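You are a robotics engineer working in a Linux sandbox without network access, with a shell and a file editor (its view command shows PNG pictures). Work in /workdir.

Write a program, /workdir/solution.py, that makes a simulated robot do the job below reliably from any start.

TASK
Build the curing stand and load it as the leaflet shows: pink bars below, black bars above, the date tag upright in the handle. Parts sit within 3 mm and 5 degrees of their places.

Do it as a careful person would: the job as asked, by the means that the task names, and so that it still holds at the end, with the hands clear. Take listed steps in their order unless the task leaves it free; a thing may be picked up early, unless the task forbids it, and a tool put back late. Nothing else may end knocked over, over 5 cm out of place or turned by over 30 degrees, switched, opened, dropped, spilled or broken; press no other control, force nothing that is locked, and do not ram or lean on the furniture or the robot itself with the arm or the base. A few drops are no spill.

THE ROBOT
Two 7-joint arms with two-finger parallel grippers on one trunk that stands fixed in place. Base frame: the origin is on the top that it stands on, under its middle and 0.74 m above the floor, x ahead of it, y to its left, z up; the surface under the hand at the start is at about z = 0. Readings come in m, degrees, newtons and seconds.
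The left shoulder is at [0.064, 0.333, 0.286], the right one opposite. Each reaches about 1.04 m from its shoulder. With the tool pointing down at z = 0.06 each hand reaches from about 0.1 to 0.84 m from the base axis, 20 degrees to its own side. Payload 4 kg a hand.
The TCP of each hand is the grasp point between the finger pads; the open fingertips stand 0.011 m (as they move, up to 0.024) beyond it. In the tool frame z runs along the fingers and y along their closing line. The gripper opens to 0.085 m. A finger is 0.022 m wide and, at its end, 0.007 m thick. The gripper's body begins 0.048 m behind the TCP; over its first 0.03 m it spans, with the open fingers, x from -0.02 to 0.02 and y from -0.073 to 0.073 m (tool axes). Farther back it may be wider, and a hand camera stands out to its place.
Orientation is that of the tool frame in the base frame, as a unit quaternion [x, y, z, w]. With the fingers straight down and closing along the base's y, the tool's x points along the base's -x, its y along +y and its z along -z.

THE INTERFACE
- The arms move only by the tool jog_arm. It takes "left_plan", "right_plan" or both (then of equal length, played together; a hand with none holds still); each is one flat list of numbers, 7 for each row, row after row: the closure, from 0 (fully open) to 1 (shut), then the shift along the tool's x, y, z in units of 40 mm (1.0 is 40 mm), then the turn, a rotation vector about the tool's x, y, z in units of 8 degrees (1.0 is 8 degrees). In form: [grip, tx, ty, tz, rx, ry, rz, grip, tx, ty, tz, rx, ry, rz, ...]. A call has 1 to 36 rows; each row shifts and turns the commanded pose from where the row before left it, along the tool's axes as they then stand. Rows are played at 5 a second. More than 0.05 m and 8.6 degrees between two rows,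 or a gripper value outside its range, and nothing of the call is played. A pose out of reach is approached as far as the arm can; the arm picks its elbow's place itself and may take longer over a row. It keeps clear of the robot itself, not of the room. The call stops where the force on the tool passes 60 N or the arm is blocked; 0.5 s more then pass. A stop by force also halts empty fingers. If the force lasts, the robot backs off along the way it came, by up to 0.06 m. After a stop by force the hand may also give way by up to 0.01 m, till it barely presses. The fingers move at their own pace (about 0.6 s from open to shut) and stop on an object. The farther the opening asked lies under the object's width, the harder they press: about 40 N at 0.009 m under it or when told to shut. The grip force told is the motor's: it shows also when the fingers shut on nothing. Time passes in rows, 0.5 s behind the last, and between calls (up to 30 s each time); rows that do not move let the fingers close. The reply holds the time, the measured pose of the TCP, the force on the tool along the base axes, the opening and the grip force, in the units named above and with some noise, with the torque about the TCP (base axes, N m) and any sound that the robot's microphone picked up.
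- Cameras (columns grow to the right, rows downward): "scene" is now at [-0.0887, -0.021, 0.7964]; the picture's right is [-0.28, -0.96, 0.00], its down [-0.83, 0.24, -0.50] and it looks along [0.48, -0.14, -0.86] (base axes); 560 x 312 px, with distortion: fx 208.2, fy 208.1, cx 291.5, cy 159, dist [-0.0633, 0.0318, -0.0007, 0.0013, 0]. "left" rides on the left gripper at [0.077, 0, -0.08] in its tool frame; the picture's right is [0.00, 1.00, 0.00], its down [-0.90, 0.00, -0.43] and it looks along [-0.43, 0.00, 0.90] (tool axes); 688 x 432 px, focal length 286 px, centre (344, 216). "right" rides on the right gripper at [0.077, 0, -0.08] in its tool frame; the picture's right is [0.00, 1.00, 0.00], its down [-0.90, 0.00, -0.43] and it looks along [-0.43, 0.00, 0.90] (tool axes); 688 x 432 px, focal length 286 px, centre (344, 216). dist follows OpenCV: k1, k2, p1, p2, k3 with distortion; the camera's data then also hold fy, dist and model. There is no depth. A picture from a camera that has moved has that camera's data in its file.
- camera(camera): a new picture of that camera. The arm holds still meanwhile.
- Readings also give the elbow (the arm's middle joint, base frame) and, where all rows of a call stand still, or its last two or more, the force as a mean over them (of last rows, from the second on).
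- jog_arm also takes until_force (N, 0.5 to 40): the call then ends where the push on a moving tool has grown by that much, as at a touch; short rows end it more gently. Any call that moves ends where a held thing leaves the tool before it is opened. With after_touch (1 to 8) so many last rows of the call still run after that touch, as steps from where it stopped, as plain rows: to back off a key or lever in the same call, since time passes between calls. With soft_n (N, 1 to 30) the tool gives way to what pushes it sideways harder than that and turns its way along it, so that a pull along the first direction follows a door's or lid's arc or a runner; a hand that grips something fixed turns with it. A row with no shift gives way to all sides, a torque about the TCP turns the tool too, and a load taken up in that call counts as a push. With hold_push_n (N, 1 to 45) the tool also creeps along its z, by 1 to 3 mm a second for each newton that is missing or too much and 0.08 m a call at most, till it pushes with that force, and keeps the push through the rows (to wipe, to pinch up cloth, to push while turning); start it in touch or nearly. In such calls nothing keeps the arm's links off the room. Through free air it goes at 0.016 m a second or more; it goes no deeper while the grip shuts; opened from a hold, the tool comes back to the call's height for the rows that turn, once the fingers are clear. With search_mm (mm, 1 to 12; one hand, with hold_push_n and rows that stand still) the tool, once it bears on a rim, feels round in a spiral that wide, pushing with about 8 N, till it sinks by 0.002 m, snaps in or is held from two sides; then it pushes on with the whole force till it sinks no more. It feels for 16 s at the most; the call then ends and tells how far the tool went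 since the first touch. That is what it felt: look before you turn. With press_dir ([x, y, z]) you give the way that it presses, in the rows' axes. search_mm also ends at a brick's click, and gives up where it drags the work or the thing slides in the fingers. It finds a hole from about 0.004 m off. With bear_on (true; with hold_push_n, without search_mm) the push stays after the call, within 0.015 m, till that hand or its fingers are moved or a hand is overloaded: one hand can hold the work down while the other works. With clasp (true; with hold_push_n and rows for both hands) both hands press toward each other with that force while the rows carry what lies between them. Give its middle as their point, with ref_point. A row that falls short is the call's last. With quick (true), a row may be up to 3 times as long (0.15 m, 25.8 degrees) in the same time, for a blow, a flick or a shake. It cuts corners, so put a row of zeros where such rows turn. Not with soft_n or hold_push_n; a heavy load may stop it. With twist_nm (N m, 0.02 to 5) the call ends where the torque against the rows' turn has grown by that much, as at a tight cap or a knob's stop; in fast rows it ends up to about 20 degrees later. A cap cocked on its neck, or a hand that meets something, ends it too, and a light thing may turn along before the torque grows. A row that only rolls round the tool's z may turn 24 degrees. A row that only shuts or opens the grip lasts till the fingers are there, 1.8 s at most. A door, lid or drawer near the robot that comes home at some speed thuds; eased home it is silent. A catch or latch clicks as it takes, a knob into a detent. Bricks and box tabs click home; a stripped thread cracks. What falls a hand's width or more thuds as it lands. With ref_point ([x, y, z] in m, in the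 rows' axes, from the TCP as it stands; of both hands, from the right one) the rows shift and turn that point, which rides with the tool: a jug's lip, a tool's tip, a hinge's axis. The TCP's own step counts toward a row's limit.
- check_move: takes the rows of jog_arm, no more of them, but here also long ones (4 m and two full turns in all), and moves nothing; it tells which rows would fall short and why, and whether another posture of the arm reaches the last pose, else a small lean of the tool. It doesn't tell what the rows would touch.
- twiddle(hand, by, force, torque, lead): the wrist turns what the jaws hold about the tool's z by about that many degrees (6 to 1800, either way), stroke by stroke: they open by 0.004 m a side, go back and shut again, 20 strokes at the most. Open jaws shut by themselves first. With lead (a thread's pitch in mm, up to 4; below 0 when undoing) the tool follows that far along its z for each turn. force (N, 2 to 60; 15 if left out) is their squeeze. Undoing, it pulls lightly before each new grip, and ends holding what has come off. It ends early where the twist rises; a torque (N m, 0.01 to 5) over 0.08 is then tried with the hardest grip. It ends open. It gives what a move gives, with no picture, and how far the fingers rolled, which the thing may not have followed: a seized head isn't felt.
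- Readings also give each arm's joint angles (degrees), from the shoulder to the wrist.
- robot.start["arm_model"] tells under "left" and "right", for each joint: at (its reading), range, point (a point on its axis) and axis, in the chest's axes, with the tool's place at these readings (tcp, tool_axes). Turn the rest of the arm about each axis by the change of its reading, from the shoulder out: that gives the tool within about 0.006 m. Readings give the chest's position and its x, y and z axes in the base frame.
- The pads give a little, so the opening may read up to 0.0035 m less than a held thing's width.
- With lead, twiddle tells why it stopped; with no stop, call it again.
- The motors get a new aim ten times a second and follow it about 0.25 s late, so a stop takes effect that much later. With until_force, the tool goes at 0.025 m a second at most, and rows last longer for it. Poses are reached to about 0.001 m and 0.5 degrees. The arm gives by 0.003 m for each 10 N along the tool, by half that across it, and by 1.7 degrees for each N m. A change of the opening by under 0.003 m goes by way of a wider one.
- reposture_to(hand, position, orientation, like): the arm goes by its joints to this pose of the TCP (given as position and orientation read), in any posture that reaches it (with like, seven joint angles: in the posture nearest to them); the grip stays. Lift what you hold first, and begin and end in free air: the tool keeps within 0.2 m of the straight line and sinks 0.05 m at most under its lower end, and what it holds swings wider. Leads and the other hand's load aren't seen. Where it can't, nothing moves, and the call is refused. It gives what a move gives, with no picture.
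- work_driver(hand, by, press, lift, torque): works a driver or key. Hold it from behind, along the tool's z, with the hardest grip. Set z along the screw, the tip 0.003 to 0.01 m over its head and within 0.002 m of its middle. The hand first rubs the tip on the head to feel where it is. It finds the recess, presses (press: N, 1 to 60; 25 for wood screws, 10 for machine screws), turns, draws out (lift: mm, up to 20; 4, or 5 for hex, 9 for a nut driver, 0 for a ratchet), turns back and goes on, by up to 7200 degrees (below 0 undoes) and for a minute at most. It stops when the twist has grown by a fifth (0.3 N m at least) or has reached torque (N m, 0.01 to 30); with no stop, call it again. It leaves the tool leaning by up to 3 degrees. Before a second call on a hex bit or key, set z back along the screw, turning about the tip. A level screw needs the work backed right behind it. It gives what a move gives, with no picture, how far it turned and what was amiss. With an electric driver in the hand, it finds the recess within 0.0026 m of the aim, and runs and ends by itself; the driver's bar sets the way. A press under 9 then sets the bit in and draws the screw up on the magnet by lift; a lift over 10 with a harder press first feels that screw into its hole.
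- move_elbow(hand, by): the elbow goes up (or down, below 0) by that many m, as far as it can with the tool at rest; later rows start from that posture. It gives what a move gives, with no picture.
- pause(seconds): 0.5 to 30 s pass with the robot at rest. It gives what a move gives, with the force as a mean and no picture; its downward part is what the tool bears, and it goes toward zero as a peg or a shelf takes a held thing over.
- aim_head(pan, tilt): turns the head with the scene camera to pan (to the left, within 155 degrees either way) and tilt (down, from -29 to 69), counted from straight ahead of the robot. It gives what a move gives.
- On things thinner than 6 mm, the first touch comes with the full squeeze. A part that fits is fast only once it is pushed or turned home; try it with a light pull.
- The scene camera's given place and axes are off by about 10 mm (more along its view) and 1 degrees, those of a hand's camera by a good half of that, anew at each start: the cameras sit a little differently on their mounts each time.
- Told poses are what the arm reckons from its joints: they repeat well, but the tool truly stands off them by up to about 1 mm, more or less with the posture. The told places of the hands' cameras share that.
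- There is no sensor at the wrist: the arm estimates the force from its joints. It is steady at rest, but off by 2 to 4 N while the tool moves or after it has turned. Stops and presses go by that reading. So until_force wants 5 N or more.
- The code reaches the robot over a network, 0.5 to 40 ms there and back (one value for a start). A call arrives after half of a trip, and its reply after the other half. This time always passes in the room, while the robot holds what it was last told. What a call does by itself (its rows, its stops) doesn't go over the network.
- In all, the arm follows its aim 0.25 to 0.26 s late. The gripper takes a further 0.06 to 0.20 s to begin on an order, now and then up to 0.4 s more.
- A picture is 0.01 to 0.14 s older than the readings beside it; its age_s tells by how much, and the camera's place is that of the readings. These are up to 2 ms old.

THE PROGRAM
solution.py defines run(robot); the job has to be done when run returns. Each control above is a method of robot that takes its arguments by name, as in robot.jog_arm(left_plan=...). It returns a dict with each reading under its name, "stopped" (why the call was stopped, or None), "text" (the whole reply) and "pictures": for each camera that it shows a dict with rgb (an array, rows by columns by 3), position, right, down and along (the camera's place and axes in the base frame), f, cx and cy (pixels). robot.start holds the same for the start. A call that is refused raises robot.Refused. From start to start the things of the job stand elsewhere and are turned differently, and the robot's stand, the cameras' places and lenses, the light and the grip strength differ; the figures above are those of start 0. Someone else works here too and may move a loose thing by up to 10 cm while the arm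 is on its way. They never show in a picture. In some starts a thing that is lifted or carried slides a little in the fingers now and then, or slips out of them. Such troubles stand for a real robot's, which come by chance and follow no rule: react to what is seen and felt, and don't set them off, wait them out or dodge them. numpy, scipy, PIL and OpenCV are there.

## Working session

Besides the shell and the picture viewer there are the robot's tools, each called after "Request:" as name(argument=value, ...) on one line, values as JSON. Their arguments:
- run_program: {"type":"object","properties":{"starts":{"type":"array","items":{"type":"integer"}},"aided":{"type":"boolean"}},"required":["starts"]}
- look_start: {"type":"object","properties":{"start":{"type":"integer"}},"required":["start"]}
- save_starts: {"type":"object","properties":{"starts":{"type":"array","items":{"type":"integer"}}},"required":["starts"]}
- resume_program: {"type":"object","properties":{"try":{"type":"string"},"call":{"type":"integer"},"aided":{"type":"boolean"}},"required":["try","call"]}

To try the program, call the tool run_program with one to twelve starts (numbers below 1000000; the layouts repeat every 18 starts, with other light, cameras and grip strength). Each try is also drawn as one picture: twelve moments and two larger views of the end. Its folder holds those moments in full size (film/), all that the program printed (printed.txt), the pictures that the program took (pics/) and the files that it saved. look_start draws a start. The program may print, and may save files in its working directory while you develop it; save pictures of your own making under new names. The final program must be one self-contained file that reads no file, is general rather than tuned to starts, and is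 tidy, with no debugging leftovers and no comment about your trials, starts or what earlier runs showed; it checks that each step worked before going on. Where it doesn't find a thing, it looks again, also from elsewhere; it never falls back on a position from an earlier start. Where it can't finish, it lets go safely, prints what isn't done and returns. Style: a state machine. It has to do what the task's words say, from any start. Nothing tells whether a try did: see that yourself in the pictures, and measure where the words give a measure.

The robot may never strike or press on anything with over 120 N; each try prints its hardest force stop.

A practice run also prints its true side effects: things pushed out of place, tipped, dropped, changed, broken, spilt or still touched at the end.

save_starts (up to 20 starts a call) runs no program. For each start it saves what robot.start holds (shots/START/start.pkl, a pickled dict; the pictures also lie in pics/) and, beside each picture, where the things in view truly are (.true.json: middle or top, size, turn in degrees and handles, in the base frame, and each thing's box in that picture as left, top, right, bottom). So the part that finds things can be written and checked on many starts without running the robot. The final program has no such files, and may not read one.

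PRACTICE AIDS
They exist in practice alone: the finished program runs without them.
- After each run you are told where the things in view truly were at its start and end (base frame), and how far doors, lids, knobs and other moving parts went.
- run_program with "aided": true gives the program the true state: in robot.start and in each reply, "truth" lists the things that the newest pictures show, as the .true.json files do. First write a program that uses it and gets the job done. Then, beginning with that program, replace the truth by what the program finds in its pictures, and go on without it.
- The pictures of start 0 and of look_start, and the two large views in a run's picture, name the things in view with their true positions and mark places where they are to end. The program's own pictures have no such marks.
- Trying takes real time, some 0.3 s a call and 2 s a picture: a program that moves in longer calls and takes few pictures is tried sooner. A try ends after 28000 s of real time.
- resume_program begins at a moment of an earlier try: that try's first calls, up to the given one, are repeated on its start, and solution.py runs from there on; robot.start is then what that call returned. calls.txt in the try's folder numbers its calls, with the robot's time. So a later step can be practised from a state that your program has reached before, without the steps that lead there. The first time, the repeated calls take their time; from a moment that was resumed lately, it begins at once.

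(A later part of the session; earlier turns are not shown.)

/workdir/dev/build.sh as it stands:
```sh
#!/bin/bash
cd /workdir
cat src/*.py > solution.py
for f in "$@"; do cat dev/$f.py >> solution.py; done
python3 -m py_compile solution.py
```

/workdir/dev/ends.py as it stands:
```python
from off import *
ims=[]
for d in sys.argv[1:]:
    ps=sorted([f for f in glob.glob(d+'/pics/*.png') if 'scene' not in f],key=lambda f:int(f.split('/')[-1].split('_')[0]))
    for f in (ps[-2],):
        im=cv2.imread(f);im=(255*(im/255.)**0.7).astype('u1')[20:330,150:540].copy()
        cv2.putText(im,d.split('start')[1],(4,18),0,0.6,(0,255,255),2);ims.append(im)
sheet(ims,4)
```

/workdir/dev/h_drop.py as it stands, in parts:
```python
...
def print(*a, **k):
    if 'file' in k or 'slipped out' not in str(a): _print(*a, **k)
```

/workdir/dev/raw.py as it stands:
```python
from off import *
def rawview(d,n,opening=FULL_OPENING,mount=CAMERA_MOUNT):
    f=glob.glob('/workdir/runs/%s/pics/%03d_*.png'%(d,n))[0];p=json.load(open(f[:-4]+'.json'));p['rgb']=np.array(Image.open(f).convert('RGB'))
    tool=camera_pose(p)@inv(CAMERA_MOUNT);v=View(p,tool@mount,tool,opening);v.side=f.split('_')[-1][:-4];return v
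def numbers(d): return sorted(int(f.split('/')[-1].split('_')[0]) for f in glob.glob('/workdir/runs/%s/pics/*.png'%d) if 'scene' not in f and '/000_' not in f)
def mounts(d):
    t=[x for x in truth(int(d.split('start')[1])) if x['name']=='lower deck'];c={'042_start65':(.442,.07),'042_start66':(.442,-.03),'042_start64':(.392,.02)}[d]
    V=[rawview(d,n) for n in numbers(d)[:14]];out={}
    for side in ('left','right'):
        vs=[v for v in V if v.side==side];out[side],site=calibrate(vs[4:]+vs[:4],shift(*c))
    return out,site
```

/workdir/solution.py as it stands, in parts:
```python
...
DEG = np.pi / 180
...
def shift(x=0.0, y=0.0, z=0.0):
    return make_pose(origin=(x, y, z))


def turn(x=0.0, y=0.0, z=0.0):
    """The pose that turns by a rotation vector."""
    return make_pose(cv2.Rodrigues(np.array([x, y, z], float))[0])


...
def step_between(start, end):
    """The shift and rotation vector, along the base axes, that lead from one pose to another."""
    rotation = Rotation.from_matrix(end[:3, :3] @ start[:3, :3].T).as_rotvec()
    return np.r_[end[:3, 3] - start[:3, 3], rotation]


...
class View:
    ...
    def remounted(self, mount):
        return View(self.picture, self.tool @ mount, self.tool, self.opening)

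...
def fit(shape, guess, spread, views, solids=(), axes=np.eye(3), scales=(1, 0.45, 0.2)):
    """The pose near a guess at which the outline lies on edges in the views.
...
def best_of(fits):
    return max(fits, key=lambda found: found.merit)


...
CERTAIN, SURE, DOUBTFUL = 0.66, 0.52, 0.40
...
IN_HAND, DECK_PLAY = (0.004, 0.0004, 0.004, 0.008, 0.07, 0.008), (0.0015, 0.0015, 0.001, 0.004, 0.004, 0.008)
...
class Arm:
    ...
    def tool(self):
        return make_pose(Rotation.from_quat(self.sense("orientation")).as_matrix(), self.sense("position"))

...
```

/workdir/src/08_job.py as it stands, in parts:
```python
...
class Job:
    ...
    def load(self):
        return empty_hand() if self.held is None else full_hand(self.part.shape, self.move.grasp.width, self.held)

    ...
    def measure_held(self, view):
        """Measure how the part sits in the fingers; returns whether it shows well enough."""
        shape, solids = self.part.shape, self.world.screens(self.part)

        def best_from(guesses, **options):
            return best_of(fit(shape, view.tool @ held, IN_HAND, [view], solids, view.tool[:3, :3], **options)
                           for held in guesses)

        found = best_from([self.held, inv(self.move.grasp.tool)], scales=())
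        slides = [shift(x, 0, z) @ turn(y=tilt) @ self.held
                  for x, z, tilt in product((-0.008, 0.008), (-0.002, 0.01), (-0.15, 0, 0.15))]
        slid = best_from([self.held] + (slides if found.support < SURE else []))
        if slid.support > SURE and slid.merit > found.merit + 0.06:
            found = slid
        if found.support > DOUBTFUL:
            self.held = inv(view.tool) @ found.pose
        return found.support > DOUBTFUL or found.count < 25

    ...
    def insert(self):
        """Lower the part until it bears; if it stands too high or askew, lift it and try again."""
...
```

```bash
cd /workdir; grep -n "measure_held" src/*.py; sed -n 100,178p src/08_job.py; sed -n 380,620p src/08_job.py
```

```text
src/08_job.py:178:    def measure_held(self, view):
src/08_job.py:199:        self.measure_held(view)
src/08_job.py:391:        if not self.gripping() or not (self.measure_held(arm.look()) or self.failures[part] > 1):
src/08_job.py:430:            self.measure_held(view)
    def use(self, arm):
        """Park the working arm unless it is this one."""
        if self.arm not in (None, arm):
            self.park()
        self.arm = arm

    def gripping(self):
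        width = self.move.grasp.width
        return abs(self.arm.width() - width) < min(0.005, 0.6 * width)

    def mind_grip(self):
        if self.held is not None and not self.gripping():
            raise Setback(f"the {self.part.shape.name} has slipped out of the fingers")

    def put_down(self):
        """Lower the held part onto open ground, or else where the hand is, and let go of it."""
        arm, part = self.arm, self.part
        spots = self.planner(part).spots(part.shape.rests[-1][2][0])
        spots.sort(key=lambda spot: gap(spot.pose, arm.aim)[0])
        goals = (shift(*(spot.pose - arm.aim @ self.held)[:2, 3]) @ arm.aim for spot in spots)
        with suppress(Setback):
            self.travel(next(filter(self.way, goals), arm.aim))
        arm.lower(shift(z=-0.005 - place(arm.aim, self.load())[:, 2].min()) @ arm.aim, 0.004, 8)
        arm.set_opening(tight_opening(self.move.grasp))

    # looking

    def look_from(self, stations, sway=0.0, lift=0.0):
        """Pictures from stations in the site frame, all turned by `sway` and raised by `lift`."""
        site, side = self.world.site, self.arm.outward
        return self.look_with([site @ shift(x, side * y, z + lift) @ turn(z=side * yaw * DEG + sway) @ TOOL_DOWN
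                               for x, y, z, yaw in stations])

    def look_around(self, point, height, sway=0.0):
        """Pictures of a point from three sides, with the tool at a height over the table."""
        azimuth, radius = self.arm.polar(shift(*point) @ TOOL_DOWN)[:2]
        azimuth, radius = np.clip(azimuth, -100 * DEG, 100 * DEG), np.clip(radius, 0.25, 0.58)
        return self.look_with([self.arm.from_polar(azimuth, radius, height, 0, 0, roll + sway)
                               for roll in (-1.8, 0, 1.8)])

    def handiest(self, point):
        """The arms, the one that is better placed for a point first."""
        return sorted(self.arms,
                      key=lambda arm: abs(norm(arm.shoulder[:2] - point[:2]) - 0.38) + 0.1 * (arm is not self.arm))

    def look_with(self, tools):
        """Pictures with the tool at those of the poses that the arm can get to."""
        views = []
        for tool in map(self.arm.leaned, tools):
            if self.way(tool):
                self.travel(tool)
                views.append(self.arm.look())
        return views

    def look_at(self, tool, pose):
        """A picture of the part at a pose, with open fingers: from behind a grasp, or else from above."""
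        arm, relief, solids = self.arm, self.airspace(), self.world.screens(self.part)

        def merit(station):
            view = View(arm.picture, station @ arm.mount, station)
            return (min(visible_share(self.part.shape, pose, view, solids), 0.8) - 2 * gap(station, tool)[0]
                    - 0.35 * (gap(station, tool)[1] > DEG) - (arm.slack(station) < 0) - 5 * (self.way(station) is None))

        stations = [tool @ shift(z=-back) for back in (0, 0.04, 0.08, 0.12)]
        stations.append(arm.from_polar(*arm.polar(tool)[:3], 0, 0, 0))
        self.travel(max((self.above(shift(z=0.045) @ station, relief, 0.002) for station in stations), key=merit))
        if arm.closure:
            arm.set_opening(FULL_OPENING)
        return arm.look()

    def measure_host(self, view, pose):
        """Measure the deck of the present seat anew, beside the part at a pose."""
        host = self.move.seat.host
        solids = self.world.screens(host, [self.part]) + carry(pose, self.part.shape.solids)
        found = fit(host.shape, host.pose, DECK_PLAY, [view], solids)
        if found.support > SURE and found.count > 40:
            host.pose = found.pose

    def measure_held(self, view):
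        arm.set_opening(opening)
        arm.follow([entry], stride=0.02)
        if arm.lower(tool, 0.005, 12, slant=slant):
            raise Setback(f"the fingers met something on their way to the {part.shape.name}")
        if move.grasp.groping:
            arm.set_opening(tight_opening(move.grasp))
            arm.lower(shift(z=-0.006) @ tool, 0.0015, TOUCH)
        arm.set_opening(move.grasp.width - SQUEEZE)
        stray = step_between(np.eye(4), inv(tool) @ arm.tool()) * (1, 0, 1, 0, 1, 0)
        self.held = inv(move.grasp.tool @ nudge(np.eye(4), stray))
        part.seat, self.reroutes = None, 0
        if not self.gripping() or not (self.measure_held(arm.look()) or self.failures[part] > 1):
            arm.set_opening(opening)
            raise Setback(f"the fingers did not get hold of the {part.shape.name}")
        lifted = shift(z=0.03) @ arm.aim
        arm.follow([lifted], [shift(*self.world.way_from_under(part)) @ lifted], stride=0.008)
        self.mind_grip()
        return State.CARRY

    def carry(self):
        """Bring the part over its seat."""
        seat = self.move.seat
        self.travel(shift(z=seat.depth + 0.025) @ seat.pose @ inv(self.held))
        self.misses = 0
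        return State.ALIGN

    def align(self):
        """Line the part up with its seat by two pictures, the second from just above it."""
        arm, seat = self.arm, self.move.seat
        goal, relief = self.sight(), Relief(self.world.solids([self.part]))
        if np.isinf(awkwardness(arm, shift(z=seat.leeway) @ goal[None], self.move.grasp, relief)):
            raise Setback(f"the {self.part.shape.name} has slid too far in the fingers")
        near = shift(z=seat.depth + 0.012) @ goal
        arm.follow([make_pose(near[:3, :3], np.r_[near[:2, 3], arm.aim[2, 3]])], [near], stride=0.02)
        self.mind_grip()
        goal = self.sight()
        along, across = FEELERS[self.misses]
        inward = unit((arm.shoulder - goal[:3, 3]) * (1, 1, 0))
        self.goal = shift(*along * np.cross(goal[:3, 1], UP) + across * goal[:3, 1] + SPLAY * inward) @ goal
        return State.INSERT

    def insert(self):
        """Lower the part until it bears; if it stands too high or askew, lift it and try again."""
        arm, seat, push = self.arm, self.move.seat, self.part.shape.push
        beyond = 0.002 + 0.0003 * push
        halts = beyond + seat.depth + np.array([0.008, 0.005, 0.002] if seat.depth else [0.005])
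        arm.lower(shift(z=-beyond) @ self.goal, 0.0025, push, halts)
        self.mind_grip()
        if arm.tool()[2, 3] - self.goal[2, 3] < seat.leeway + (0.003 if self.misses > 2 else 0.002):
            view = arm.look()
            self.measure_held(view)
            if not seat.depth or seat.holds(view.tool @ self.held, within=0.005):
                return State.RELEASE
        arm.follow([shift(z=seat.depth + 0.02) @ self.goal], stride=0.008)
        self.misses += 1
        if self.misses == (len(FEELERS) if seat.depth else 2):
            raise Setback(f"the {self.part.shape.name} does not go into its place")
        return State.ALIGN

    def release(self):
        """Open the fingers a little and draw them off upward."""
        arm, part, move = self.arm, self.part, self.move
        arm.set_opening(tight_opening(move.grasp))
        self.held, part.pose = None, move.seat.pose
        arm.follow([shift(z=0.04) @ arm.aim], stride=0.01)
        return State.CHECK

    def check(self):
        """See that the part sits where it was put; a finished step is inspected."""
        world, part = self.world, self.part
        view = self.look_at(part.pose @ self.move.grasp.tool, part.pose)
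        self.measure_host(view, part.pose)
        found = measure(part.shape, [self.move.seat.pose], CLOSE, [view], world.screens(part))
        if found.support < SURE:
            raise Setback(f"the {part.shape.name} is not where it was put")
        world.settle(part, found.pose)
        world.refresh([view], world.known([part]))
        self.searches = 0
        more_to_come = any(seat.shape is part.shape for seat in world.empty_seats())
        as_planned = not self.reroutes and (part.seat or not self.move.seat.depth)
        return State.CHOOSE if more_to_come and as_planned else State.INSPECT

    def inspect(self):
        """Look the stand over from several sides; what does not sit right is put in anew."""
        self.move = None
        self.world.audit(self.look_from(CLOSE_UPS, lift=0.11 if self.world.upper.pose[2, 3] > POST_BODY else 0.02))
        return State.CHOOSE

    def recover(self):
        """After a setback, lift the hand clear; a part that it does not hold has to be found anew."""
        if self.world is None:
            return State.PREPARE
        arm, part, move = self.arm, self.part, self.move
        if move:
            self.failures.update([part, (part, move.arm, move.grasp)])
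            if self.held is not None and not self.gripping():
                part.pose, self.held = arm.tool() @ self.held, None
            if self.held is None:
                part.lost, part.seat, self.move, self.searches = True, None, None, 0
        arm.aim = arm.tool()
        arm.follow([self.above(arm.aim, self.airspace(), 0.002)], stride=0.02)
        if arm.tangled():
            arm.withdraw()
            arm.reposture(arm.home())
        if self.held is not None:
            return State.REROUTE
        arm.set_opening(FULL_OPENING)
        return State.CHOOSE if self.surveyed else State.SURVEY

    def reroute(self):
        """Find another place for the part in the hand: a seat at first, then somewhere to take it anew."""
        world, part, move = self.world, self.part, self.move
        self.reroutes += 1
        planner = self.planner(part)
        grasp = replace(move.grasp, tool=inv(self.held))
        picks, seats = [replace(move, grasp=grasp, start=move.arm.aim @ self.held)], world.next_seats()
        if self.reroutes == 1 and part.shape is seats[0].shape and grasp.lean < part.shape.steepest:
            others = [seat for seat in planner.variants(seats) if gap(seat.pose, move.seat.pose)[0] > 0.03]
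            self.move = planner.first_passable(planner.deliveries(picks, others)) or move
        if self.move is move and self.reroutes < 4:
            self.move = planner.aside(picks, [move.seat.pose], 0.03) or move
        if self.move is not move:
            return State.CARRY
        self.put_down()
        raise Setback(f"had to put the {part.shape.name} down")

    def let_go(self):
        """Give up: set down what the hand still holds."""
        if self.held is not None and self.gripping():
            self.put_down()
        return State.FINISH

    def finish(self):
        """Tell what is left undone, and take the hand away from the stand."""
        self.held = None
        missing = Counter(seat.shape.name for seat in (self.world or World(np.eye(4))).empty_seats())
        listed = ", ".join(f"{count} x {name}" for name, count in missing.items())
        print(f"not in place: {listed}" if missing else "the stand is built and loaded")
        if self.arm:
            self.park()
        return State.DONE


def run(robot):
    Job(robot).run()
```

```bash
cd /workdir/dev; python ends.py ../runs/042_start*; ls -la pics/m.png
```

```text
ls: cannot access 'pics/m.png': No such file or directory
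```

```bash
cd /workdir/dev; cat ends.py; ls -la /workdir/pics/m.png
```

```text
from off import *
ims=[]
for d in sys.argv[1:]:
    ps=sorted([f for f in glob.glob(d+'/pics/*.png') if 'scene' not in f],key=lambda f:int(f.split('/')[-1].split('_')[0]))
    for f in (ps[-2],):
        im=cv2.imread(f);im=(255*(im/255.)**0.7).astype('u1')[20:330,150:540].copy()
        cv2.putText(im,d.split('start')[1],(4,18),0,0.6,(0,255,255),2);ims.append(im)
sheet(ims,4)
-rw-r--r-- 1 agent agent 1523963 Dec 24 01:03 /workdir/pics/m.png
```

View /workdir/pics/m.png

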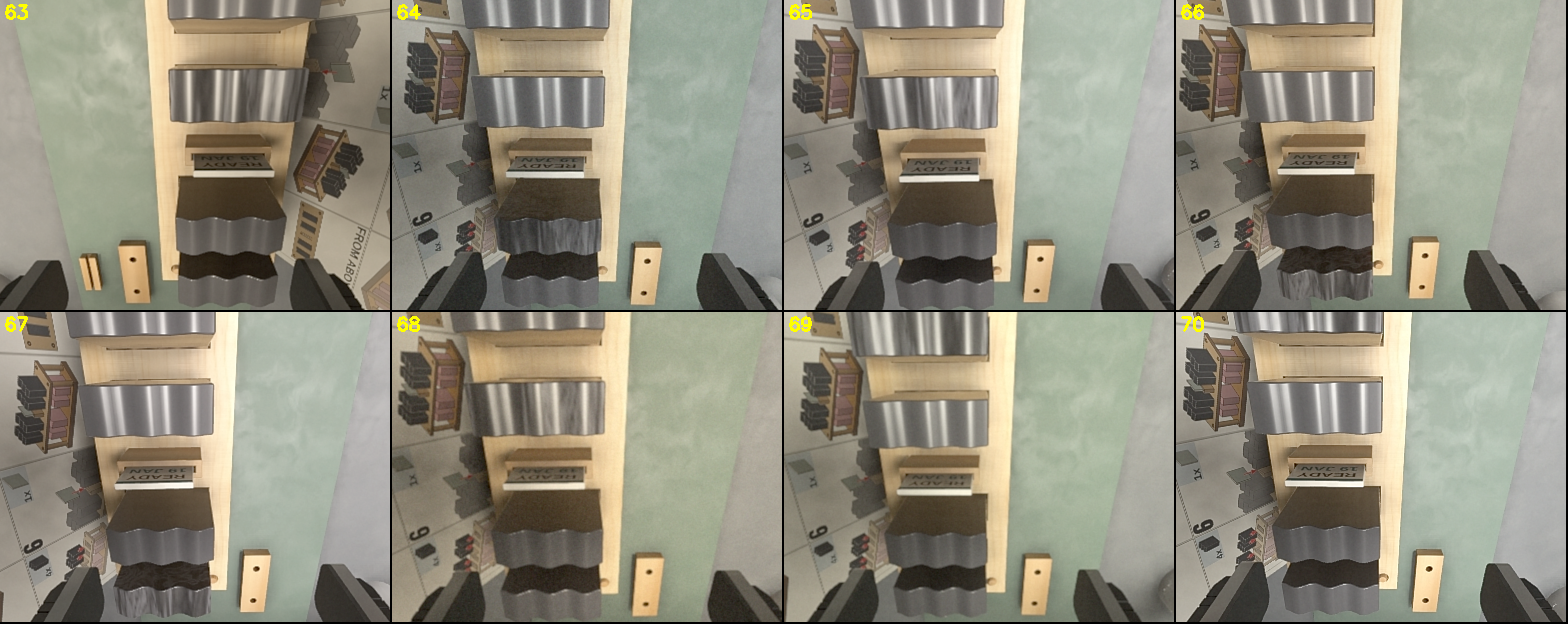

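```bash
cd /workdir; python - <<'E'
import sys
sys.path.insert(0,'dev'); from ed import *
sub('src/08_job.py',"""        slides = [shift(x, 0, z) @ turn(y=tilt) @ self.held
                  for x, z, tilt in product((-0.008, 0.008), (-0.002, 0.01), (-0.15, 0, 0.15))]
""","""        slides = [shift(x, 0, z) @ turn(y=tilt) @ self.held
                  for x, z, tilt in product((-0.008, 0, 0.008), (-0.002, 0.01, 0.02), (-0.15, 0, 0.15))]
""")
E
dev/build.sh; diff final_042.py solution.py; grep -n "^SURE\|^DOUBTFUL\|^IN_HAND" solution.py; grep -n "def best_of" -A8 solution.py; grep -n "def merit" -B3 -A6 solution.py | head -60; cat dev/off.py | head -30
cat > dev/t_y.py <<'E'
from raw import *
import pickle,time
def measure_held(shape,held,grasp_held,view,zs,xs):
    def best_from(guesses, **options):
        return best_of(fit(shape, view.tool @ h, IN_HAND, [view], [], view.tool[:3, :3], **options) for h in guesses)
    found = best_from([held, grasp_held], scales=())
    s0=found.support
    slides = [shift(x, 0, z) @ turn(y=tilt) @ held for x, z, tilt in product(xs, zs, (-0.15, 0, 0.15))]
    slid = best_from([held] + slides)
    took=slid.support > SURE and slid.merit > found.merit + 0.06
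    if took: found = slid
    st=step_between(held,inv(view.tool)@found.pose)
    return 's0 %.2f -> %.2f/%d %s x%.1f z%.1f t%.1f'%(s0,found.support,found.count,'SLID' if took else '    ',1e3*st[0],1e3*st[2],st[4]/DEG)
for d,sh,ns in (('042_start66',BLACK_BAR,(322,325,332,340)),('042_start65',PINK_BAR,(92,96,104,112))):
    M,site=pickle.load(open('/tmp/m_%s.pkl'%d,'rb'))
    g=[g for g in sh.grasps if g.lean==0 and g.cost==0][0];held=inv(g.tool)
    for n in ns:
        v=rawview(d,n,0.028);v=v.remounted(M[v.side])
        t=time.time();a=measure_held(sh,held,held,v,(-0.002,0.01),(-0.008,0.008));t1=time.time()
        b=measure_held(sh,held,held,v,(-0.002,0.01,0.02),(-0.008,0,0.008));t2=time.time()
        print(d,n,a,'|',b,'%.1f %.1f s'%(t1-t,t2-t1))
E
cd dev; python t_y.py
```

```text
1957c1957
<                   for x, z, tilt in product((-0.008, 0.008), (-0.002, 0.01), (-0.15, 0, 0.15))]
---
>                   for x, z, tilt in product((-0.008, 0, 0.008), (-0.002, 0.01, 0.02), (-0.15, 0, 0.15))]
960:IN_HAND, DECK_PLAY = (0.004, 0.0004, 0.004, 0.008, 0.07, 0.008), (0.0015, 0.0015, 0.001, 0.004, 0.004, 0.008)
548:def best_of(fits):
549-    return max(fits, key=lambda found: found.merit)
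550-
551-
552-def polish(shape, pose, drift, spread, views, solids, axes):
553-    """Least squares on the nearest edges, from a pose that lies `drift` away from the guess."""
554-    for tolerance in (1.5, 0.9, 0.6, 0.5):
555-        edges = survey_edges(shape, pose, axes, views, solids, np.zeros(6))
556-        if edges is None:
515-    count: int = 0
516-
517-    @property
518:    def merit(self):
519-        """The support, less for a fit that rests on few edge points."""
520-        return self.support * self.count / (self.count + 20)
521-
522-
523-SAMPLES = np.r_[np.zeros((1, 6)), np.random.default_rng(0).normal(size=(500, 6))]
524-
--
1123-
1124-        The whole table is searched, and more closely the place where the part was lost.
1125-        """
1126:        def merit(found):
1127-            return (found.support - 0.1 * sum(gap(pose, found.pose)[0] < 0.012 for pose in self.examined)
1128-                    - 0.15 * (len(self.showing(Part(shape, found.pose), views, 0.5)) < 2))
1129-
1130-        spot = next(part.pose[:3, 3] for part in self.lost() if part.shape is shape)
1131-        poses = [pose for corners in (self.table, (spot - 0.07, spot + 0.07))
1132-                 for pose in tumbled(shape, views, self.solids(), *corners)]
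--
1924-        """A picture of the part at a pose, with open fingers: from behind a grasp, or else from above."""
1925-        arm, relief, solids = self.arm, self.airspace(), self.world.screens(self.part)
1926-
1927:        def merit(station):
1928-            view = View(arm.picture, station @ arm.mount, station)
1929-            return (min(visible_share(self.part.shape, pose, view, solids), 0.8) - 2 * gap(station, tool)[0]
1930-                    - 0.35 * (gap(station, tool)[1] > DEG) - (arm.slack(station) < 0) - 5 * (self.way(station) is None))
1931-
1932-        stations = [tool @ shift(z=-back) for back in (0, 0.04, 0.08, 0.12)]
1933-        stations.append(arm.from_polar(*arm.polar(tool)[:3], 0, 0, 0))
import glob,pickle,json,time,sys
exec(''.join(open(f).read() for f in sorted(glob.glob('/workdir/src/*.py'))))
np.set_printoptions(precision=2,suppress=True,linewidth=200)
LOGS={int(f.split('start')[1].split('/')[0]):f for f in glob.glob('/workdir/runs/00[67]_start*/log.pkl')}
def truth(s): return json.load(open(f'/workdir/shots/{s%18}/pics/000_scene.true.json'))['things']
def mkview(side,r,p,mount=CAMERA_MOUNT):
    tool=make_pose((camera_pose(p)@inv(CAMERA_MOUNT))[:3,:3],r[side+'_position'])
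    return View(p,tool@mount,tool,r[side+'_grip_width'])
def draw(im,view,shape,pose,solids=(),col=(0,255,255),sc=1):
    px,n,_=trace(shape,pose,np.eye(3),view,solids)
    for q in px: cv2.circle(im,tuple(np.round(((q+0.5)*sc-0.5)*8).astype(int)),6,col,-1,cv2.LINE_AA,3)
def bgr(view,sc=1,gamma=1):
    im=np.array(view.picture['rgb'])[...,::-1].copy()
    if gamma!=1: im=(255*(im/255.)**gamma).astype('u1')
    return cv2.resize(im,None,fx=sc,fy=sc,interpolation=cv2.INTER_CUBIC) if sc!=1 else im
def sheet(ims,cols,fn='/workdir/pics/m.png'):
    H=max(i.shape[0] for i in ims);W=max(i.shape[1] for i in ims)
    ims=[np.pad(i,((0,H-i.shape[0]+2),(0,W-i.shape[1]+2),(0,0))) for i in ims]
    ims+=[ims[0]*0]*(-len(ims)%cols)
    cv2.imwrite(fn,np.vstack([np.hstack(ims[i:i+cols]) for i in range(0,len(ims),cols)]))
def load(s):
    site,L=pickle.load(open(LOGS[s],'rb'))
    V=[];fr=[]
    for side in ('left','right'):
        E=sorted([e for e in L if e[0]==side],key=lambda e:e[1])
        vs=[mkview(side,r,p) for sd,t,r,p in E]
        mount,frame=calibrate(vs,site);fr.append(frame)
        for (sd,t,r,p) in E:
            v=mkview(side,r,p,mount);v.tag=sd[0]+t;V.append(v)
    return fr,V
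042_start66 322 s0 0.51 -> 0.67/65 SLID x-0.4 z-1.7 t-0.0 | s0 0.51 -> 0.67/65 SLID x-0.4 z-1.7 t-0.0 0.1 0.2 s
042_start66 325 s0 0.42 -> 0.42/68      x-1.1 z1.3 t-0.1 | s0 0.42 -> 0.76/75 SLID x-1.6 z20.9 t-0.5 0.1 0.2 s
042_start66 332 s0 0.46 -> 0.67/74 SLID x-0.9 z19.8 t-0.7 | s0 0.46 -> 0.80/74 SLID x-0.9 z20.8 t-0.4 0.1 0.2 s
042_start66 340 s0 0.31 -> 0.31/64      x0.2 z-0.2 t0.6 | s0 0.31 -> 0.76/73 SLID x2.6 z19.6 t6.3 0.1 0.2 s
042_start65 92 s0 0.54 -> 0.54/63      x0.2 z-0.1 t-0.2 | s0 0.54 -> 0.54/63      x0.2 z-0.1 t-0.2 0.1 0.2 s
042_start65 96 s0 0.46 -> 0.46/63      x-1.2 z0.7 t-0.1 | s0 0.46 -> 0.79/75 SLID x-1.2 z23.4 t0.6 0.1 0.2 s
042_start65 104 s0 0.31 -> 0.31/63      x0.1 z-0.2 t0.8 | s0 0.31 -> 0.78/75 SLID x-1.6 z22.9 t0.0 0.1 0.2 s
042_start65 112 s0 0.39 -> 0.39/63      x-1.8 z0.7 t-0.6 | s0 0.39 -> 0.67/76 SLID x-2.0 z22.6 t-1.4 0.1 0.2 s
```

```bash
cd /workdir; dev/build.sh; cp solution.py final_043.py; cp -r src src_bak_043; md5sum solution.py; awk 'length>120' solution.py | wc -l; grep -n "SURE" solution.py | head -3
```

```text
0dc5e9716d6eb783c01ddd48a0a6cf01  solution.py
0
957:CERTAIN, SURE, DOUBTFUL = 0.66, 0.52, 0.40
1101:                if found.support > SURE:
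1177:                elif found.support > SURE and gap(found.pose, part.pose)[0] > 0.004:
```

Request:
run_program(starts=[71,72,73,74,75,76,77,78])

```text
start 71: the program ran to its end; ended at 918 s after 510 calls; force stops 0; side effects: none; picture: runs/043_start71/film.png
truly, at the start (base frame, m): upper deck middle [0.21, 0.082, 0.035], turned 139.0 degrees; post middle [0.322, 0.285, 0.077], turned -90.0 degrees; post middle [0.322, 0.35, 0.077], turned -90.0 degrees; post middle [0.322, -0.145, 0.077], turned -90.0 degrees; post middle [0.322, -0.21, 0.077], turned -90.0 degrees; rose soap middle [0.279, 0.447, 0.051], turned 92.0 degrees; rose soap middle [0.23, -0.12, 0.051], turned -6.0 degrees; rose soap middle [0.38, 0.377, 0.051], turned -111.0 degrees; rose soap middle [0.342, -0.285, 0.051], turned -166.0 degrees; charcoal soap middle [0.453, -0.321, 0.051], turned -150.0 degrees; charcoal soap middle [0.572, 0.389, 0.014], turned 55.0 degrees; charcoal soap middle [0.09, -0.149, 0.042], turned 101.0 degrees; charcoal soap middle [0.425, 0.49, 0.051], turned 102.0 degrees; date tag middle [0.25, -0.177, 0.036], turned -90.0 degrees; lower deck middle [0.442, 0.07, 0.021], turned -90.0 degrees; curing stand board middle [0.367, 0.07, 0.014], turned -90.0 degrees
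truly, at the end (base frame, m): upper deck middle [0.443, 0.07, 0.159], turned 90.0 degrees; post middle [0.485, 0.205, 0.083], turned -150.0 degrees; post middle [0.399, 0.205, 0.083], turned 180.0 degrees; post middle [0.485, -0.064, 0.083], turned 17.0 degrees; post middle [0.399, -0.065, 0.083], turned 120.0 degrees; rose soap middle [0.443, -0.025, 0.069], turned 0.0 degrees; rose soap middle [0.442, 0.025, 0.069], turned -180.0 degrees; rose soap middle [0.442, 0.115, 0.069], turned 180.0 degrees; rose soap middle [0.443, 0.165, 0.069], turned -180.0 degrees; charcoal soap middle [0.444, -0.025, 0.181], turned 180.0 degrees; charcoal soap middle [0.443, 0.024, 0.181], turned 0.0 degrees; charcoal soap middle [0.443, 0.115, 0.181], turned 180.0 degrees; charcoal soap middle [0.443, 0.165, 0.181], turned 180.0 degrees; date tag middle [0.442, 0.07, 0.196], turned 0.0 degrees; washcloth middle [0.306, -0.803, 0.02], its own corners [[0.313, -0.807, 0.003], [0.36, -0.908, 0.003], [0.207, -0.781, 0.003], [0.35, -0.662, 0.004]], 32% lying open; slat middle [0.147, -0.715, 0.009], turned -92.0 degrees
carry: the right arm was stopped: stopped in row 11 (right hand): the held thing left the tool; the commanded pose is now the measured one
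carry: the left arm was stopped: stopped in row 16 (left hand): the held thing left the tool; the commanded pose is now the measured one
the stand is built and loaded

start 72: the program ran to its end; ended at 788 s after 450 calls; force stops 0; side effects: none; picture: runs/043_start72/film.png
truly, at the start (base frame, m): upper deck middle [0.232, -0.13, 0.035], turned -90.0 degrees; post middle [0.272, 0.085, 0.077], turned -90.0 degrees; post middle [0.272, 0.15, 0.077], turned -90.0 degrees; post middle [0.272, -0.345, 0.077], turned -90.0 degrees; post middle [0.272, -0.41, 0.077], turned -90.0 degrees; rose soap middle [0.356, 0.377, 0.042], turned -85.0 degrees; rose soap middle [0.111, -0.183, 0.042], turned 64.0 degrees; rose soap middle [0.334, 0.206, 0.051], turned 42.0 degrees; rose soap middle [0.505, -0.599, 0.014], turned 40.0 degrees; charcoal soap middle [0.193, -0.504, 0.051], turned -36.0 degrees; charcoal soap middle [0.424, 0.219, 0.051], turned 164.0 degrees; charcoal soap middle [0.348, -0.338, 0.051], turned -130.0 degrees; charcoal soap middle [0.226, 0.227, 0.051], turned -5.0 degrees; date tag middle [0.2, -0.377, 0.036], turned -90.0 degrees; leaflet middle [0.582, -0.13, 0.133], turned -90.0 degrees; lower deck middle [0.392, -0.13, 0.021], turned -90.0 degrees
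truly, at the end (base frame, m): upper deck middle [0.392, -0.131, 0.159], turned 90.0 degrees; post middle [0.435, 0.005, 0.083], turned -150.0 degrees; post middle [0.349, 0.005, 0.083], turned -120.0 degrees; post middle [0.435, -0.265, 0.083], turned 0.0 degrees; post middle [0.349, -0.265, 0.083], turned -42.0 degrees; rose soap middle [0.392, -0.175, 0.069], turned 0.0 degrees; rose soap middle [0.392, -0.084, 0.069], turned -180.0 degrees; rose soap middle [0.392, -0.035, 0.069], turned -180.0 degrees; rose soap middle [0.393, -0.225, 0.069], turned 180.0 degrees; charcoal soap middle [0.393, -0.225, 0.181], turned 0.0 degrees; charcoal soap middle [0.393, -0.035, 0.181], turned -180.0 degrees; charcoal soap middle [0.394, -0.175, 0.181], turned 0.0 degrees; charcoal soap middle [0.393, -0.085, 0.181], turned -180.0 degrees; date tag middle [0.393, -0.131, 0.196], turned 0.0 degrees; slat middle [0.097, -0.915, 0.009], turned -92.0 degrees; washcloth middle [0.256, -1.004, 0.02], its own corners [[0.264, -1.007, 0.003], [0.31, -1.108, 0.003], [0.157, -0.981, 0.003], [0.3, -0.862, 0.004]], 32% lying open
carry: the right arm was stopped: stopped in row 7 (right hand): the held thing left the tool; the commanded pose is now the measured one
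the stand is built and loaded

start 73: the program ran to its end; ended at 871 s after 494 calls; force stops 0; side effects: none; picture: runs/043_start73/film.png
truly, at the start (base frame, m): upper deck middle [0.221, 0.223, 0.035], turned 86.0 degrees; post middle [0.322, 0.185, 0.077], turned -90.0 degrees; post middle [0.322, 0.25, 0.077], turned -90.0 degrees; post middle [0.322, -0.245, 0.077], turned -90.0 degrees; post middle [0.322, -0.31, 0.077], turned -90.0 degrees; rose soap middle [0.437, 0.175, 0.051], turned 0.0 degrees; rose soap middle [0.17, -0.072, 0.042], turned 56.0 degrees; rose soap middle [0.404, 0.434, 0.042], turned -151.0 degrees; rose soap middle [0.577, -0.331, 0.014], turned 71.0 degrees; charcoal soap middle [0.162, -0.249, 0.042], turned -133.0 degrees; charcoal soap middle [0.578, 0.284, 0.014], turned 58.0 degrees; charcoal soap middle [0.299, -0.399, 0.051], turned 87.0 degrees; charcoal soap middle [0.356, 0.304, 0.051], turned 8.0 degrees; date tag middle [0.25, -0.277, 0.036], turned -90.0 degrees; lower deck middle [0.442, -0.03, 0.021], turned -90.0 degrees; leaflet middle [0.632, -0.03, 0.133], turned -90.0 degrees
truly, at the end (base frame, m): upper deck middle [0.441, -0.029, 0.159], turned -90.0 degrees; post middle [0.485, 0.105, 0.083], turned 30.0 degrees; post middle [0.399, 0.105, 0.083], turned -120.0 degrees; post middle [0.485, -0.165, 0.083], turned 120.0 degrees; post middle [0.399, -0.165, 0.083], turned -60.0 degrees; rose soap middle [0.443, -0.075, 0.069], turned 0.0 degrees; rose soap middle [0.442, 0.015, 0.069], turned -180.0 degrees; rose soap middle [0.442, 0.065, 0.069], turned 180.0 degrees; rose soap middle [0.443, -0.125, 0.069], turned -180.0 degrees; charcoal soap middle [0.442, 0.066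, 0.181], turned -180.0 degrees; charcoal soap middle [0.443, -0.125, 0.181], turned 0.0 degrees; charcoal soap middle [0.44, 0.016, 0.181], turned 0.0 degrees; charcoal soap middle [0.442, -0.074, 0.181], turned 0.0 degrees; date tag middle [0.441, -0.029, 0.196], turned -1.0 degrees; slat middle [0.147, -0.815, 0.009], turned -92.0 degrees; washcloth middle [0.306, -0.903, 0.02], its own corners [[0.314, -0.907, 0.003], [0.36, -1.008, 0.003], [0.207, -0.881, 0.003], [0.35, -0.762, 0.004]], 32% lying open
the stand is built and loaded

start 74: the program ran to its end; ended at 759 s after 440 calls; force stops 0; side effects: none; picture: runs/043_start74/film.png
truly, at the start (base frame, m): upper deck middle [0.237, 0.059, 0.035], turned -79.0 degrees; post middle [0.322, 0.285, 0.077], turned -90.0 degrees; post middle [0.322, 0.35, 0.077], turned -90.0 degrees; post middle [0.322, -0.145, 0.077], turned -90.0 degrees; post middle [0.322, -0.21, 0.077], turned -90.0 degrees; rose soap middle [0.623, 0.438, 0.042], turned -142.0 degrees; rose soap middle [0.358, -0.367, 0.049], turned -114.0 degrees; rose soap middle [0.345, 0.551, 0.014], turned -171.0 degrees; rose soap middle [0.445, -0.125, 0.051], turned 29.0 degrees; charcoal soap middle [0.164, -0.281, 0.042], turned -134.0 degrees; charcoal soap middle [0.469, 0.415, 0.051], turned 20.0 degrees; charcoal soap middle [0.375, -0.431, 0.042], turned -180.0 degrees; charcoal soap middle [0.233, 0.35, 0.051], turned 14.0 degrees; date tag middle [0.25, -0.177, 0.036], turned -90.0 degrees; leaflet middle [0.632, 0.07, 0.133], turned -90.0 degrees; lower deck middle [0.442, 0.07, 0.021], turned -90.0 degrees
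truly, at the end (base frame, m): upper deck middle [0.443, 0.07, 0.159], turned 90.0 degrees; post middle [0.485, 0.205, 0.083], turned 0.0 degrees; post middle [0.399, 0.205, 0.083], turned -180.0 degrees; post middle [0.485, -0.065, 0.083], turned -60.0 degrees; post middle [0.399, -0.065, 0.083], turned 150.0 degrees; rose soap middle [0.442, 0.025, 0.069], turned -180.0 degrees; rose soap middle [0.443, 0.116, 0.069], turned 0.0 degrees; rose soap middle [0.442, 0.165, 0.069], turned 0.0 degrees; rose soap middle [0.441, -0.025, 0.069], turned 1.0 degrees; charcoal soap middle [0.442, 0.025, 0.181], turned 0.0 degrees; charcoal soap middle [0.443, 0.165, 0.181], turned 0.0 degrees; charcoal soap middle [0.444, -0.025, 0.181], turned -180.0 degrees; charcoal soap middle [0.444, 0.115, 0.181], turned 0.0 degrees; date tag middle [0.442, 0.069, 0.196], turned 0.0 degrees; washcloth middle [0.306, -0.803, 0.02], its own corners [[0.313, -0.807, 0.003], [0.36, -0.908, 0.003], [0.207, -0.781, 0.003], [0.35, -0.662, 0.004]], 32% lying open; slat middle [0.147, -0.715, 0.009], turned -92.0 degrees
the stand is built and loaded

start 75: the program ran to its end; ended at 881 s after 494 calls; force stops 0; side effects: none; picture: runs/043_start75/film.png
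truly, at the start (base frame, m): upper deck middle [0.209, 0.079, 0.035], turned -138.0 degrees; post middle [0.322, 0.285, 0.077], turned -90.0 degrees; post middle [0.322, 0.35, 0.077], turned -90.0 degrees; post middle [0.322, -0.145, 0.077], turned -90.0 degrees; post middle [0.322, -0.21, 0.077], turned -90.0 degrees; rose soap middle [0.367, 0.295, 0.051], turned -95.0 degrees; rose soap middle [0.231, -0.269, 0.051], turned 13.0 degrees; rose soap middle [0.413, 0.432, 0.051], turned -42.0 degrees; rose soap middle [0.408, -0.179, 0.051], turned 58.0 degrees; charcoal soap middle [0.586, -0.193, 0.014], turned -78.0 degrees; charcoal soap middle [0.24, 0.38, 0.051], turned 178.0 degrees; charcoal soap middle [0.332, -0.32, 0.051], turned 1.0 degrees; charcoal soap middle [0.332, 0.478, 0.051], turned 101.0 degrees; date tag middle [0.25, -0.177, 0.036], turned -90.0 degrees; lower deck middle [0.442, 0.07, 0.021], turned -90.0 degrees; leaflet middle [0.632, 0.07, 0.133], turned -90.0 degrees
truly, at the end (base frame, m): upper deck middle [0.443, 0.07, 0.159], turned -90.0 degrees; post middle [0.399, 0.205, 0.083], turned -150.0 degrees; post middle [0.485, 0.205, 0.083], turned -30.0 degrees; post middle [0.399, -0.065, 0.083], turned 162.0 degrees; rose soap middle [0.442, 0.166, 0.069], turned 0.0 degrees; rose soap middle [0.443, 0.025, 0.069], turned 0.0 degrees; rose soap middle [0.442, 0.115, 0.069], turned 0.0 degrees; rose soap middle [0.442, -0.025, 0.069], turned 0.0 degrees; charcoal soap middle [0.443, 0.116, 0.181], turned 0.0 degrees; charcoal soap middle [0.443, -0.025, 0.181], turned 0.0 degrees; charcoal soap middle [0.441, 0.025, 0.181], turned 180.0 degrees; charcoal soap middle [0.443, 0.166, 0.181], turned 180.0 degrees; date tag middle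 [0.443, 0.071, 0.196], turned 0.0 degrees; washcloth middle [0.306, -0.803, 0.02], its own corners [[0.313, -0.807, 0.003], [0.36, -0.908, 0.003], [0.207, -0.781, 0.003], [0.35, -0.662, 0.004]], 32% lying open; slat middle [0.147, -0.715, 0.009], turned -92.0 degrees
grasp: the fingers did not get hold of the black bar
grasp: the black bar has slipped out of the fingers
recover: the right arm was stopped: stopped in row 1 (right hand): the held thing left the tool; the commanded pose is now the measured one
the stand is built and loaded

start 76: the program ran to its end; ended at 732 s after 422 calls; force stops 0; side effects: none; picture: runs/043_start76/film.png
truly, at the start (base frame, m): upper deck middle [0.209, 0.061, 0.035], turned 53.0 degrees; post middle [0.322, 0.285, 0.077], turned -90.0 degrees; post middle [0.322, 0.35, 0.077], turned -90.0 degrees; post middle [0.322, -0.145, 0.077], turned -90.0 degrees; post middle [0.322, -0.21, 0.077], turned -90.0 degrees; rose soap middle [0.259, 0.282, 0.051], turned -2.0 degrees; rose soap middle [0.341, -0.351, 0.051], turned 92.0 degrees; rose soap middle [0.404, 0.357, 0.051], turned 20.0 degrees; rose soap middle [0.122, -0.196, 0.042], turned -64.0 degrees; charcoal soap middle [0.257, -0.302, 0.051], turned 107.0 degrees; charcoal soap middle [0.242, 0.387, 0.051], turned -54.0 degrees; charcoal soap middle [0.4, -0.297, 0.051], turned 77.0 degrees; charcoal soap middle [0.34, 0.432, 0.051], turned 14.0 degrees; date tag middle [0.25, -0.177, 0.036], turned -90.0 degrees; leaflet middle [0.632, 0.07, 0.133], turned -90.0 degrees; lower deck middle [0.442, 0.07, 0.021], turned -90.0 degrees
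truly, at the end (base frame, m): upper deck middle [0.442, 0.071, 0.159], turned 90.0 degrees; post middle [0.399, -0.065, 0.083], turned 180.0 degrees; post middle [0.485, 0.205, 0.083], turned -180.0 degrees; post middle [0.399, 0.205, 0.083], turned 120.0 degrees; rose soap middle [0.443, 0.165, 0.069], turned 0.0 degrees; rose soap middle [0.442, 0.025, 0.069], turned 0.0 degrees; rose soap middle [0.443, 0.115, 0.069], turned 0.0 degrees; rose soap middle [0.442, -0.024, 0.069], turned 180.0 degrees; charcoal soap middle [0.443, 0.116, 0.181], turned -179.0 degrees; charcoal soap middle [0.441, 0.026, 0.181], turned -179.0 degrees; charcoal soap middle [0.443, -0.025, 0.181], turned -180.0 degrees; charcoal soap middle [0.442, 0.166, 0.181], turned 0.0 degrees; date tag middle [0.441, 0.071, 0.196], turned 0.0 degrees; washcloth middle [0.306, -0.803, 0.02], its own corners [[0.313, -0.807, 0.003], [0.36, -0.908, 0.003], [0.207, -0.781, 0.003], [0.35, -0.662, 0.004]], 32% lying open; slat middle [0.147, -0.715, 0.009], turned -92.0 degrees
the stand is built and loaded

start 77: the program ran to its end; ended at 746 s after 428 calls; force stops 0; side effects: none; picture: runs/043_start77/film.png
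truly, at the start (base frame, m): upper deck middle [0.228, 0.005, 0.035], turned 85.0 degrees; post middle [0.272, 0.235, 0.077], turned -90.0 degrees; post middle [0.272, 0.3, 0.077], turned -90.0 degrees; post middle [0.272, -0.195, 0.077], turned -90.0 degrees; post middle [0.272, -0.26, 0.077], turned -90.0 degrees; rose soap middle [0.363, 0.39, 0.051], turned -108.0 degrees; rose soap middle [0.24, -0.46, 0.014], turned -41.0 degrees; rose soap middle [0.361, 0.245, 0.051], turned 58.0 degrees; rose soap middle [0.097, -0.228, 0.042], turned 148.0 degrees; charcoal soap middle [0.342, -0.22, 0.051], turned 86.0 degrees; charcoal soap middle [0.253, 0.401, 0.051], turned -63.0 degrees; charcoal soap middle [0.434, -0.37, 0.051], turned 8.0 degrees; charcoal soap middle [0.43, 0.543, 0.042], turned 95.0 degrees; date tag middle [0.2, -0.227, 0.036], turned -90.0 degrees; leaflet middle [0.584, 0.019, 0.133], turned -90.0 degrees; lower deck middle [0.392, 0.02, 0.021], turned -90.0 degrees
truly, at the end (base frame, m): upper deck middle [0.392, 0.021, 0.159], turned 90.0 degrees; post middle [0.435, -0.115, 0.083], turned -120.0 degrees; post middle [0.349, 0.155, 0.083], turned 150.0 degrees; post middle [0.435, 0.155, 0.083], turned 90.0 degrees; post middle [0.349, -0.115, 0.083], turned -90.0 degrees; rose soap middle [0.393, 0.064, 0.069], turned 0.0 degrees; rose soap middle [0.392, -0.076, 0.069], turned -180.0 degrees; rose soap middle [0.392, -0.026, 0.069], turned -180.0 degrees; rose soap middle [0.392, 0.115, 0.069], turned -179.0 degrees; charcoal soap middle [0.393, 0.065, 0.181], turned -180.0 degrees; charcoal soap middle [0.391, -0.023, 0.181], turned 0.0 degrees; charcoal soap middle [0.392, -0.074, 0.181], turned 0.0 degrees; charcoal soap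 middle [0.392, 0.115, 0.181], turned 0.0 degrees; date tag middle [0.392, 0.021, 0.196], turned -180.0 degrees; washcloth middle [0.256, -0.854, 0.02], its own corners [[0.263, -0.857, 0.003], [0.31, -0.958, 0.003], [0.157, -0.831, 0.003], [0.3, -0.712, 0.004]], 32% lying open; slat middle [0.097, -0.765, 0.009], turned -92.0 degrees
the stand is built and loaded

start 78: the program ran to its end; ended at 1199 s after 676 calls; force stops 0; side effects: none; picture: runs/043_start78/film.png
truly, at the start (base frame, m): upper deck middle [0.151, -0.024, 0.034], turned -76.0 degrees; post middle [0.272, 0.135, 0.077], turned -90.0 degrees; post middle [0.272, 0.2, 0.077], turned -90.0 degrees; post middle [0.272, -0.295, 0.077], turned -90.0 degrees; post middle [0.272, -0.36, 0.077], turned -90.0 degrees; rose soap middle [0.342, 0.224, 0.051], turned 165.0 degrees; rose soap middle [0.404, -0.486, 0.051], turned -38.0 degrees; rose soap middle [0.304, 0.321, 0.051], turned 83.0 degrees; rose soap middle [0.291, -0.456, 0.051], turned -128.0 degrees; charcoal soap middle [0.442, -0.405, 0.051], turned -140.0 degrees; charcoal soap middle [0.52, 0.382, 0.042], turned 146.0 degrees; charcoal soap middle [0.214, -0.41, 0.051], turned 67.0 degrees; charcoal soap middle [0.529, 0.242, 0.014], turned 100.0 degrees; date tag middle [0.2, -0.327, 0.036], turned -90.0 degrees; leaflet middle [0.582, -0.08, 0.133], turned -90.0 degrees; lower deck middle [0.392, -0.08, 0.021], turned -90.0 degrees
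truly, at the end (base frame, m): upper deck middle [0.393, -0.081, 0.159], turned -90.0 degrees; post middle [0.349, 0.055, 0.083], turned -120.0 degrees; post middle [0.435, -0.215, 0.083], turned -120.0 degrees; post middle [0.349, -0.215, 0.083], turned -89.0 degrees; post middle [0.435, 0.055, 0.083], turned 180.0 degrees; rose soap middle [0.393, -0.035, 0.069], turned -180.0 degrees; rose soap middle [0.392, -0.125, 0.069], turned 1.0 degrees; rose soap middle [0.392, -0.175, 0.069], turned -180.0 degrees; rose soap middle [0.392, 0.015, 0.069], turned 0.0 degrees; charcoal soap middle [0.393, -0.126, 0.181], turned 0.0 degrees; charcoal soap middle [0.394, 0.014, 0.181], turned 0.0 degrees; charcoal soap middle [0.393, -0.176, 0.181], turned 0.0 degrees; charcoal soap middle [0.394, -0.036, 0.181], turned 0.0 degrees; date tag middle [0.393, -0.08, 0.196], turned 0.0 degrees; slat middle [0.097, -0.865, 0.009], turned -92.0 degrees; washcloth middle [0.256, -0.954, 0.02], its own corners [[0.264, -0.957, 0.003], [0.31, -1.058, 0.003], [0.157, -0.931, 0.003], [0.3, -0.812, 0.004]], 32% lying open
truly, parts that move: door lever turns from 0 (shut) to 40 (open) degrees: -0 at the start, -0 to -0 on the way, -0 at the end
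carry: the right arm was stopped: stopped in row 10 (right hand): the held thing left the tool; the commanded pose is now the measured one
carry: the right arm was stopped: stopped in row 8 (right hand): the held thing left the tool; the commanded pose is now the measured one
align: the pink bar has slid too far in the fingers
carry: the left arm was stopped: stopped in row 19 (left hand): the held thing left the tool; the commanded pose is now the measured one
the stand is built and loaded
```

```bash
cd /workdir; md5sum solution.py final_043.py; ls runs | tail -10; cd dev; python ends.py ../runs/043_start*
```

```text
0dc5e9716d6eb783c01ddd48a0a6cf01  solution.py
0dc5e9716d6eb783c01ddd48a0a6cf01  final_043.py
042_start69
042_start70
043_start71
043_start72
043_start73
043_start74
043_start75
043_start76
043_start77
043_start78
```

View /workdir/pics/m.png

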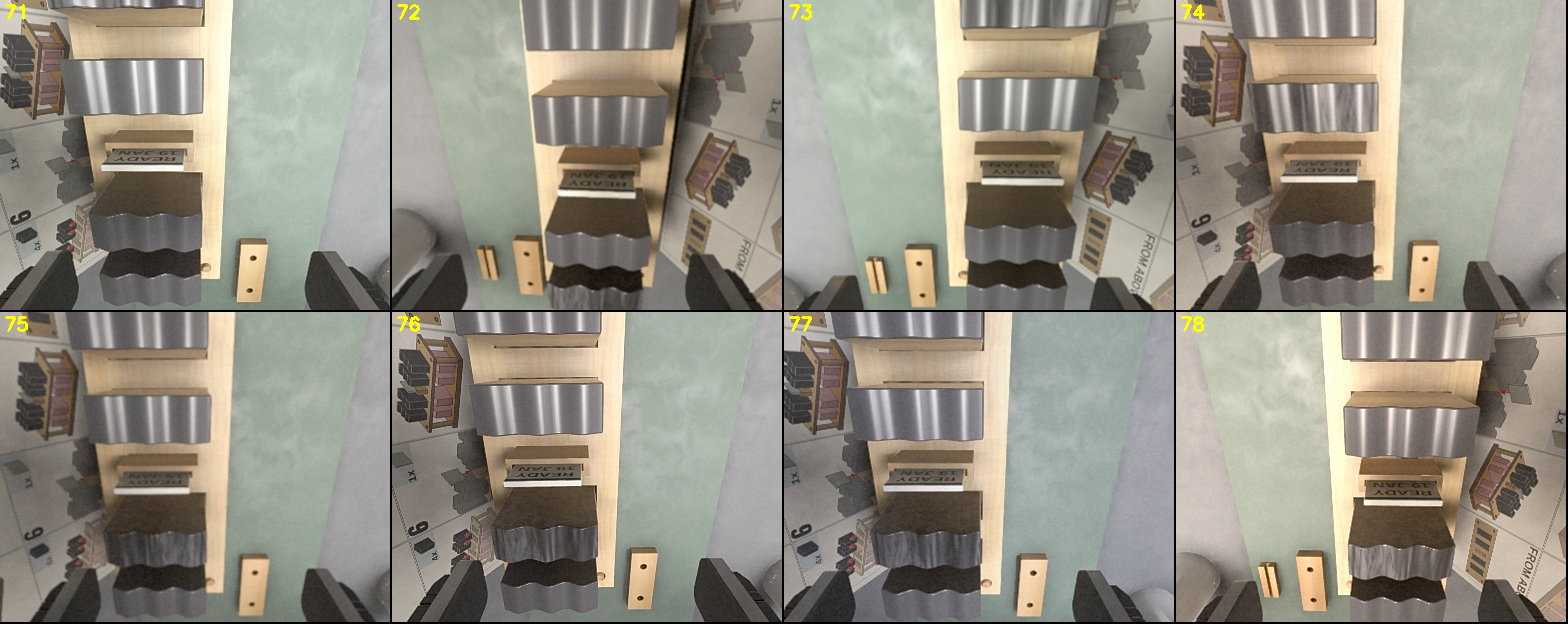

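```bash
cd /workdir; ls runs/043_start75 runs/043_start75/film; cat dev/seq.py; grep -n -i "stopped\|left the tool" runs/043_start75/calls.txt | cut -c1-200 | head; sed -n 1,5p runs/043_start75/calls.txt | cut -c1-200
```

```text
runs/043_start75:
calls.txt
film
film.png
pics
printed.txt
solution.py

runs/043_start75/film:
00_0s.png
01_37s.png
02_65s.png
03_111s.png
04_161s.png
05_225s.png
06_286s.png
07_393s.png
08_542s.png
09_709s.png
10_789s.png
11_881s.png
from off import *
d=sys.argv[1];lo,hi=int(sys.argv[2]),int(sys.argv[3]);sc=float(sys.argv[4])
ps=sorted([f for f in glob.glob(d+'/pics/*.png') if 'scene' not in f],key=lambda f:int(f.split('/')[-1].split('_')[0]))
ims=[]
for f in ps:
    n=int(f.split('/')[-1].split('_')[0])
    if lo<=n<=hi:
        im=cv2.resize(cv2.imread(f),None,fx=sc,fy=sc,interpolation=cv2.INTER_AREA);cv2.putText(im,f.split('/')[-1][:5],(4,14),0,0.5,(0,255,255));ims.append(im)
sheet(ims,int(1600/(688*sc)))
1 3.6 s jog_arm
2 5.5 s jog_arm
3 15.0 s reposture_to
4 23.6 s reposture_to
5 24.8 s aim_head
```

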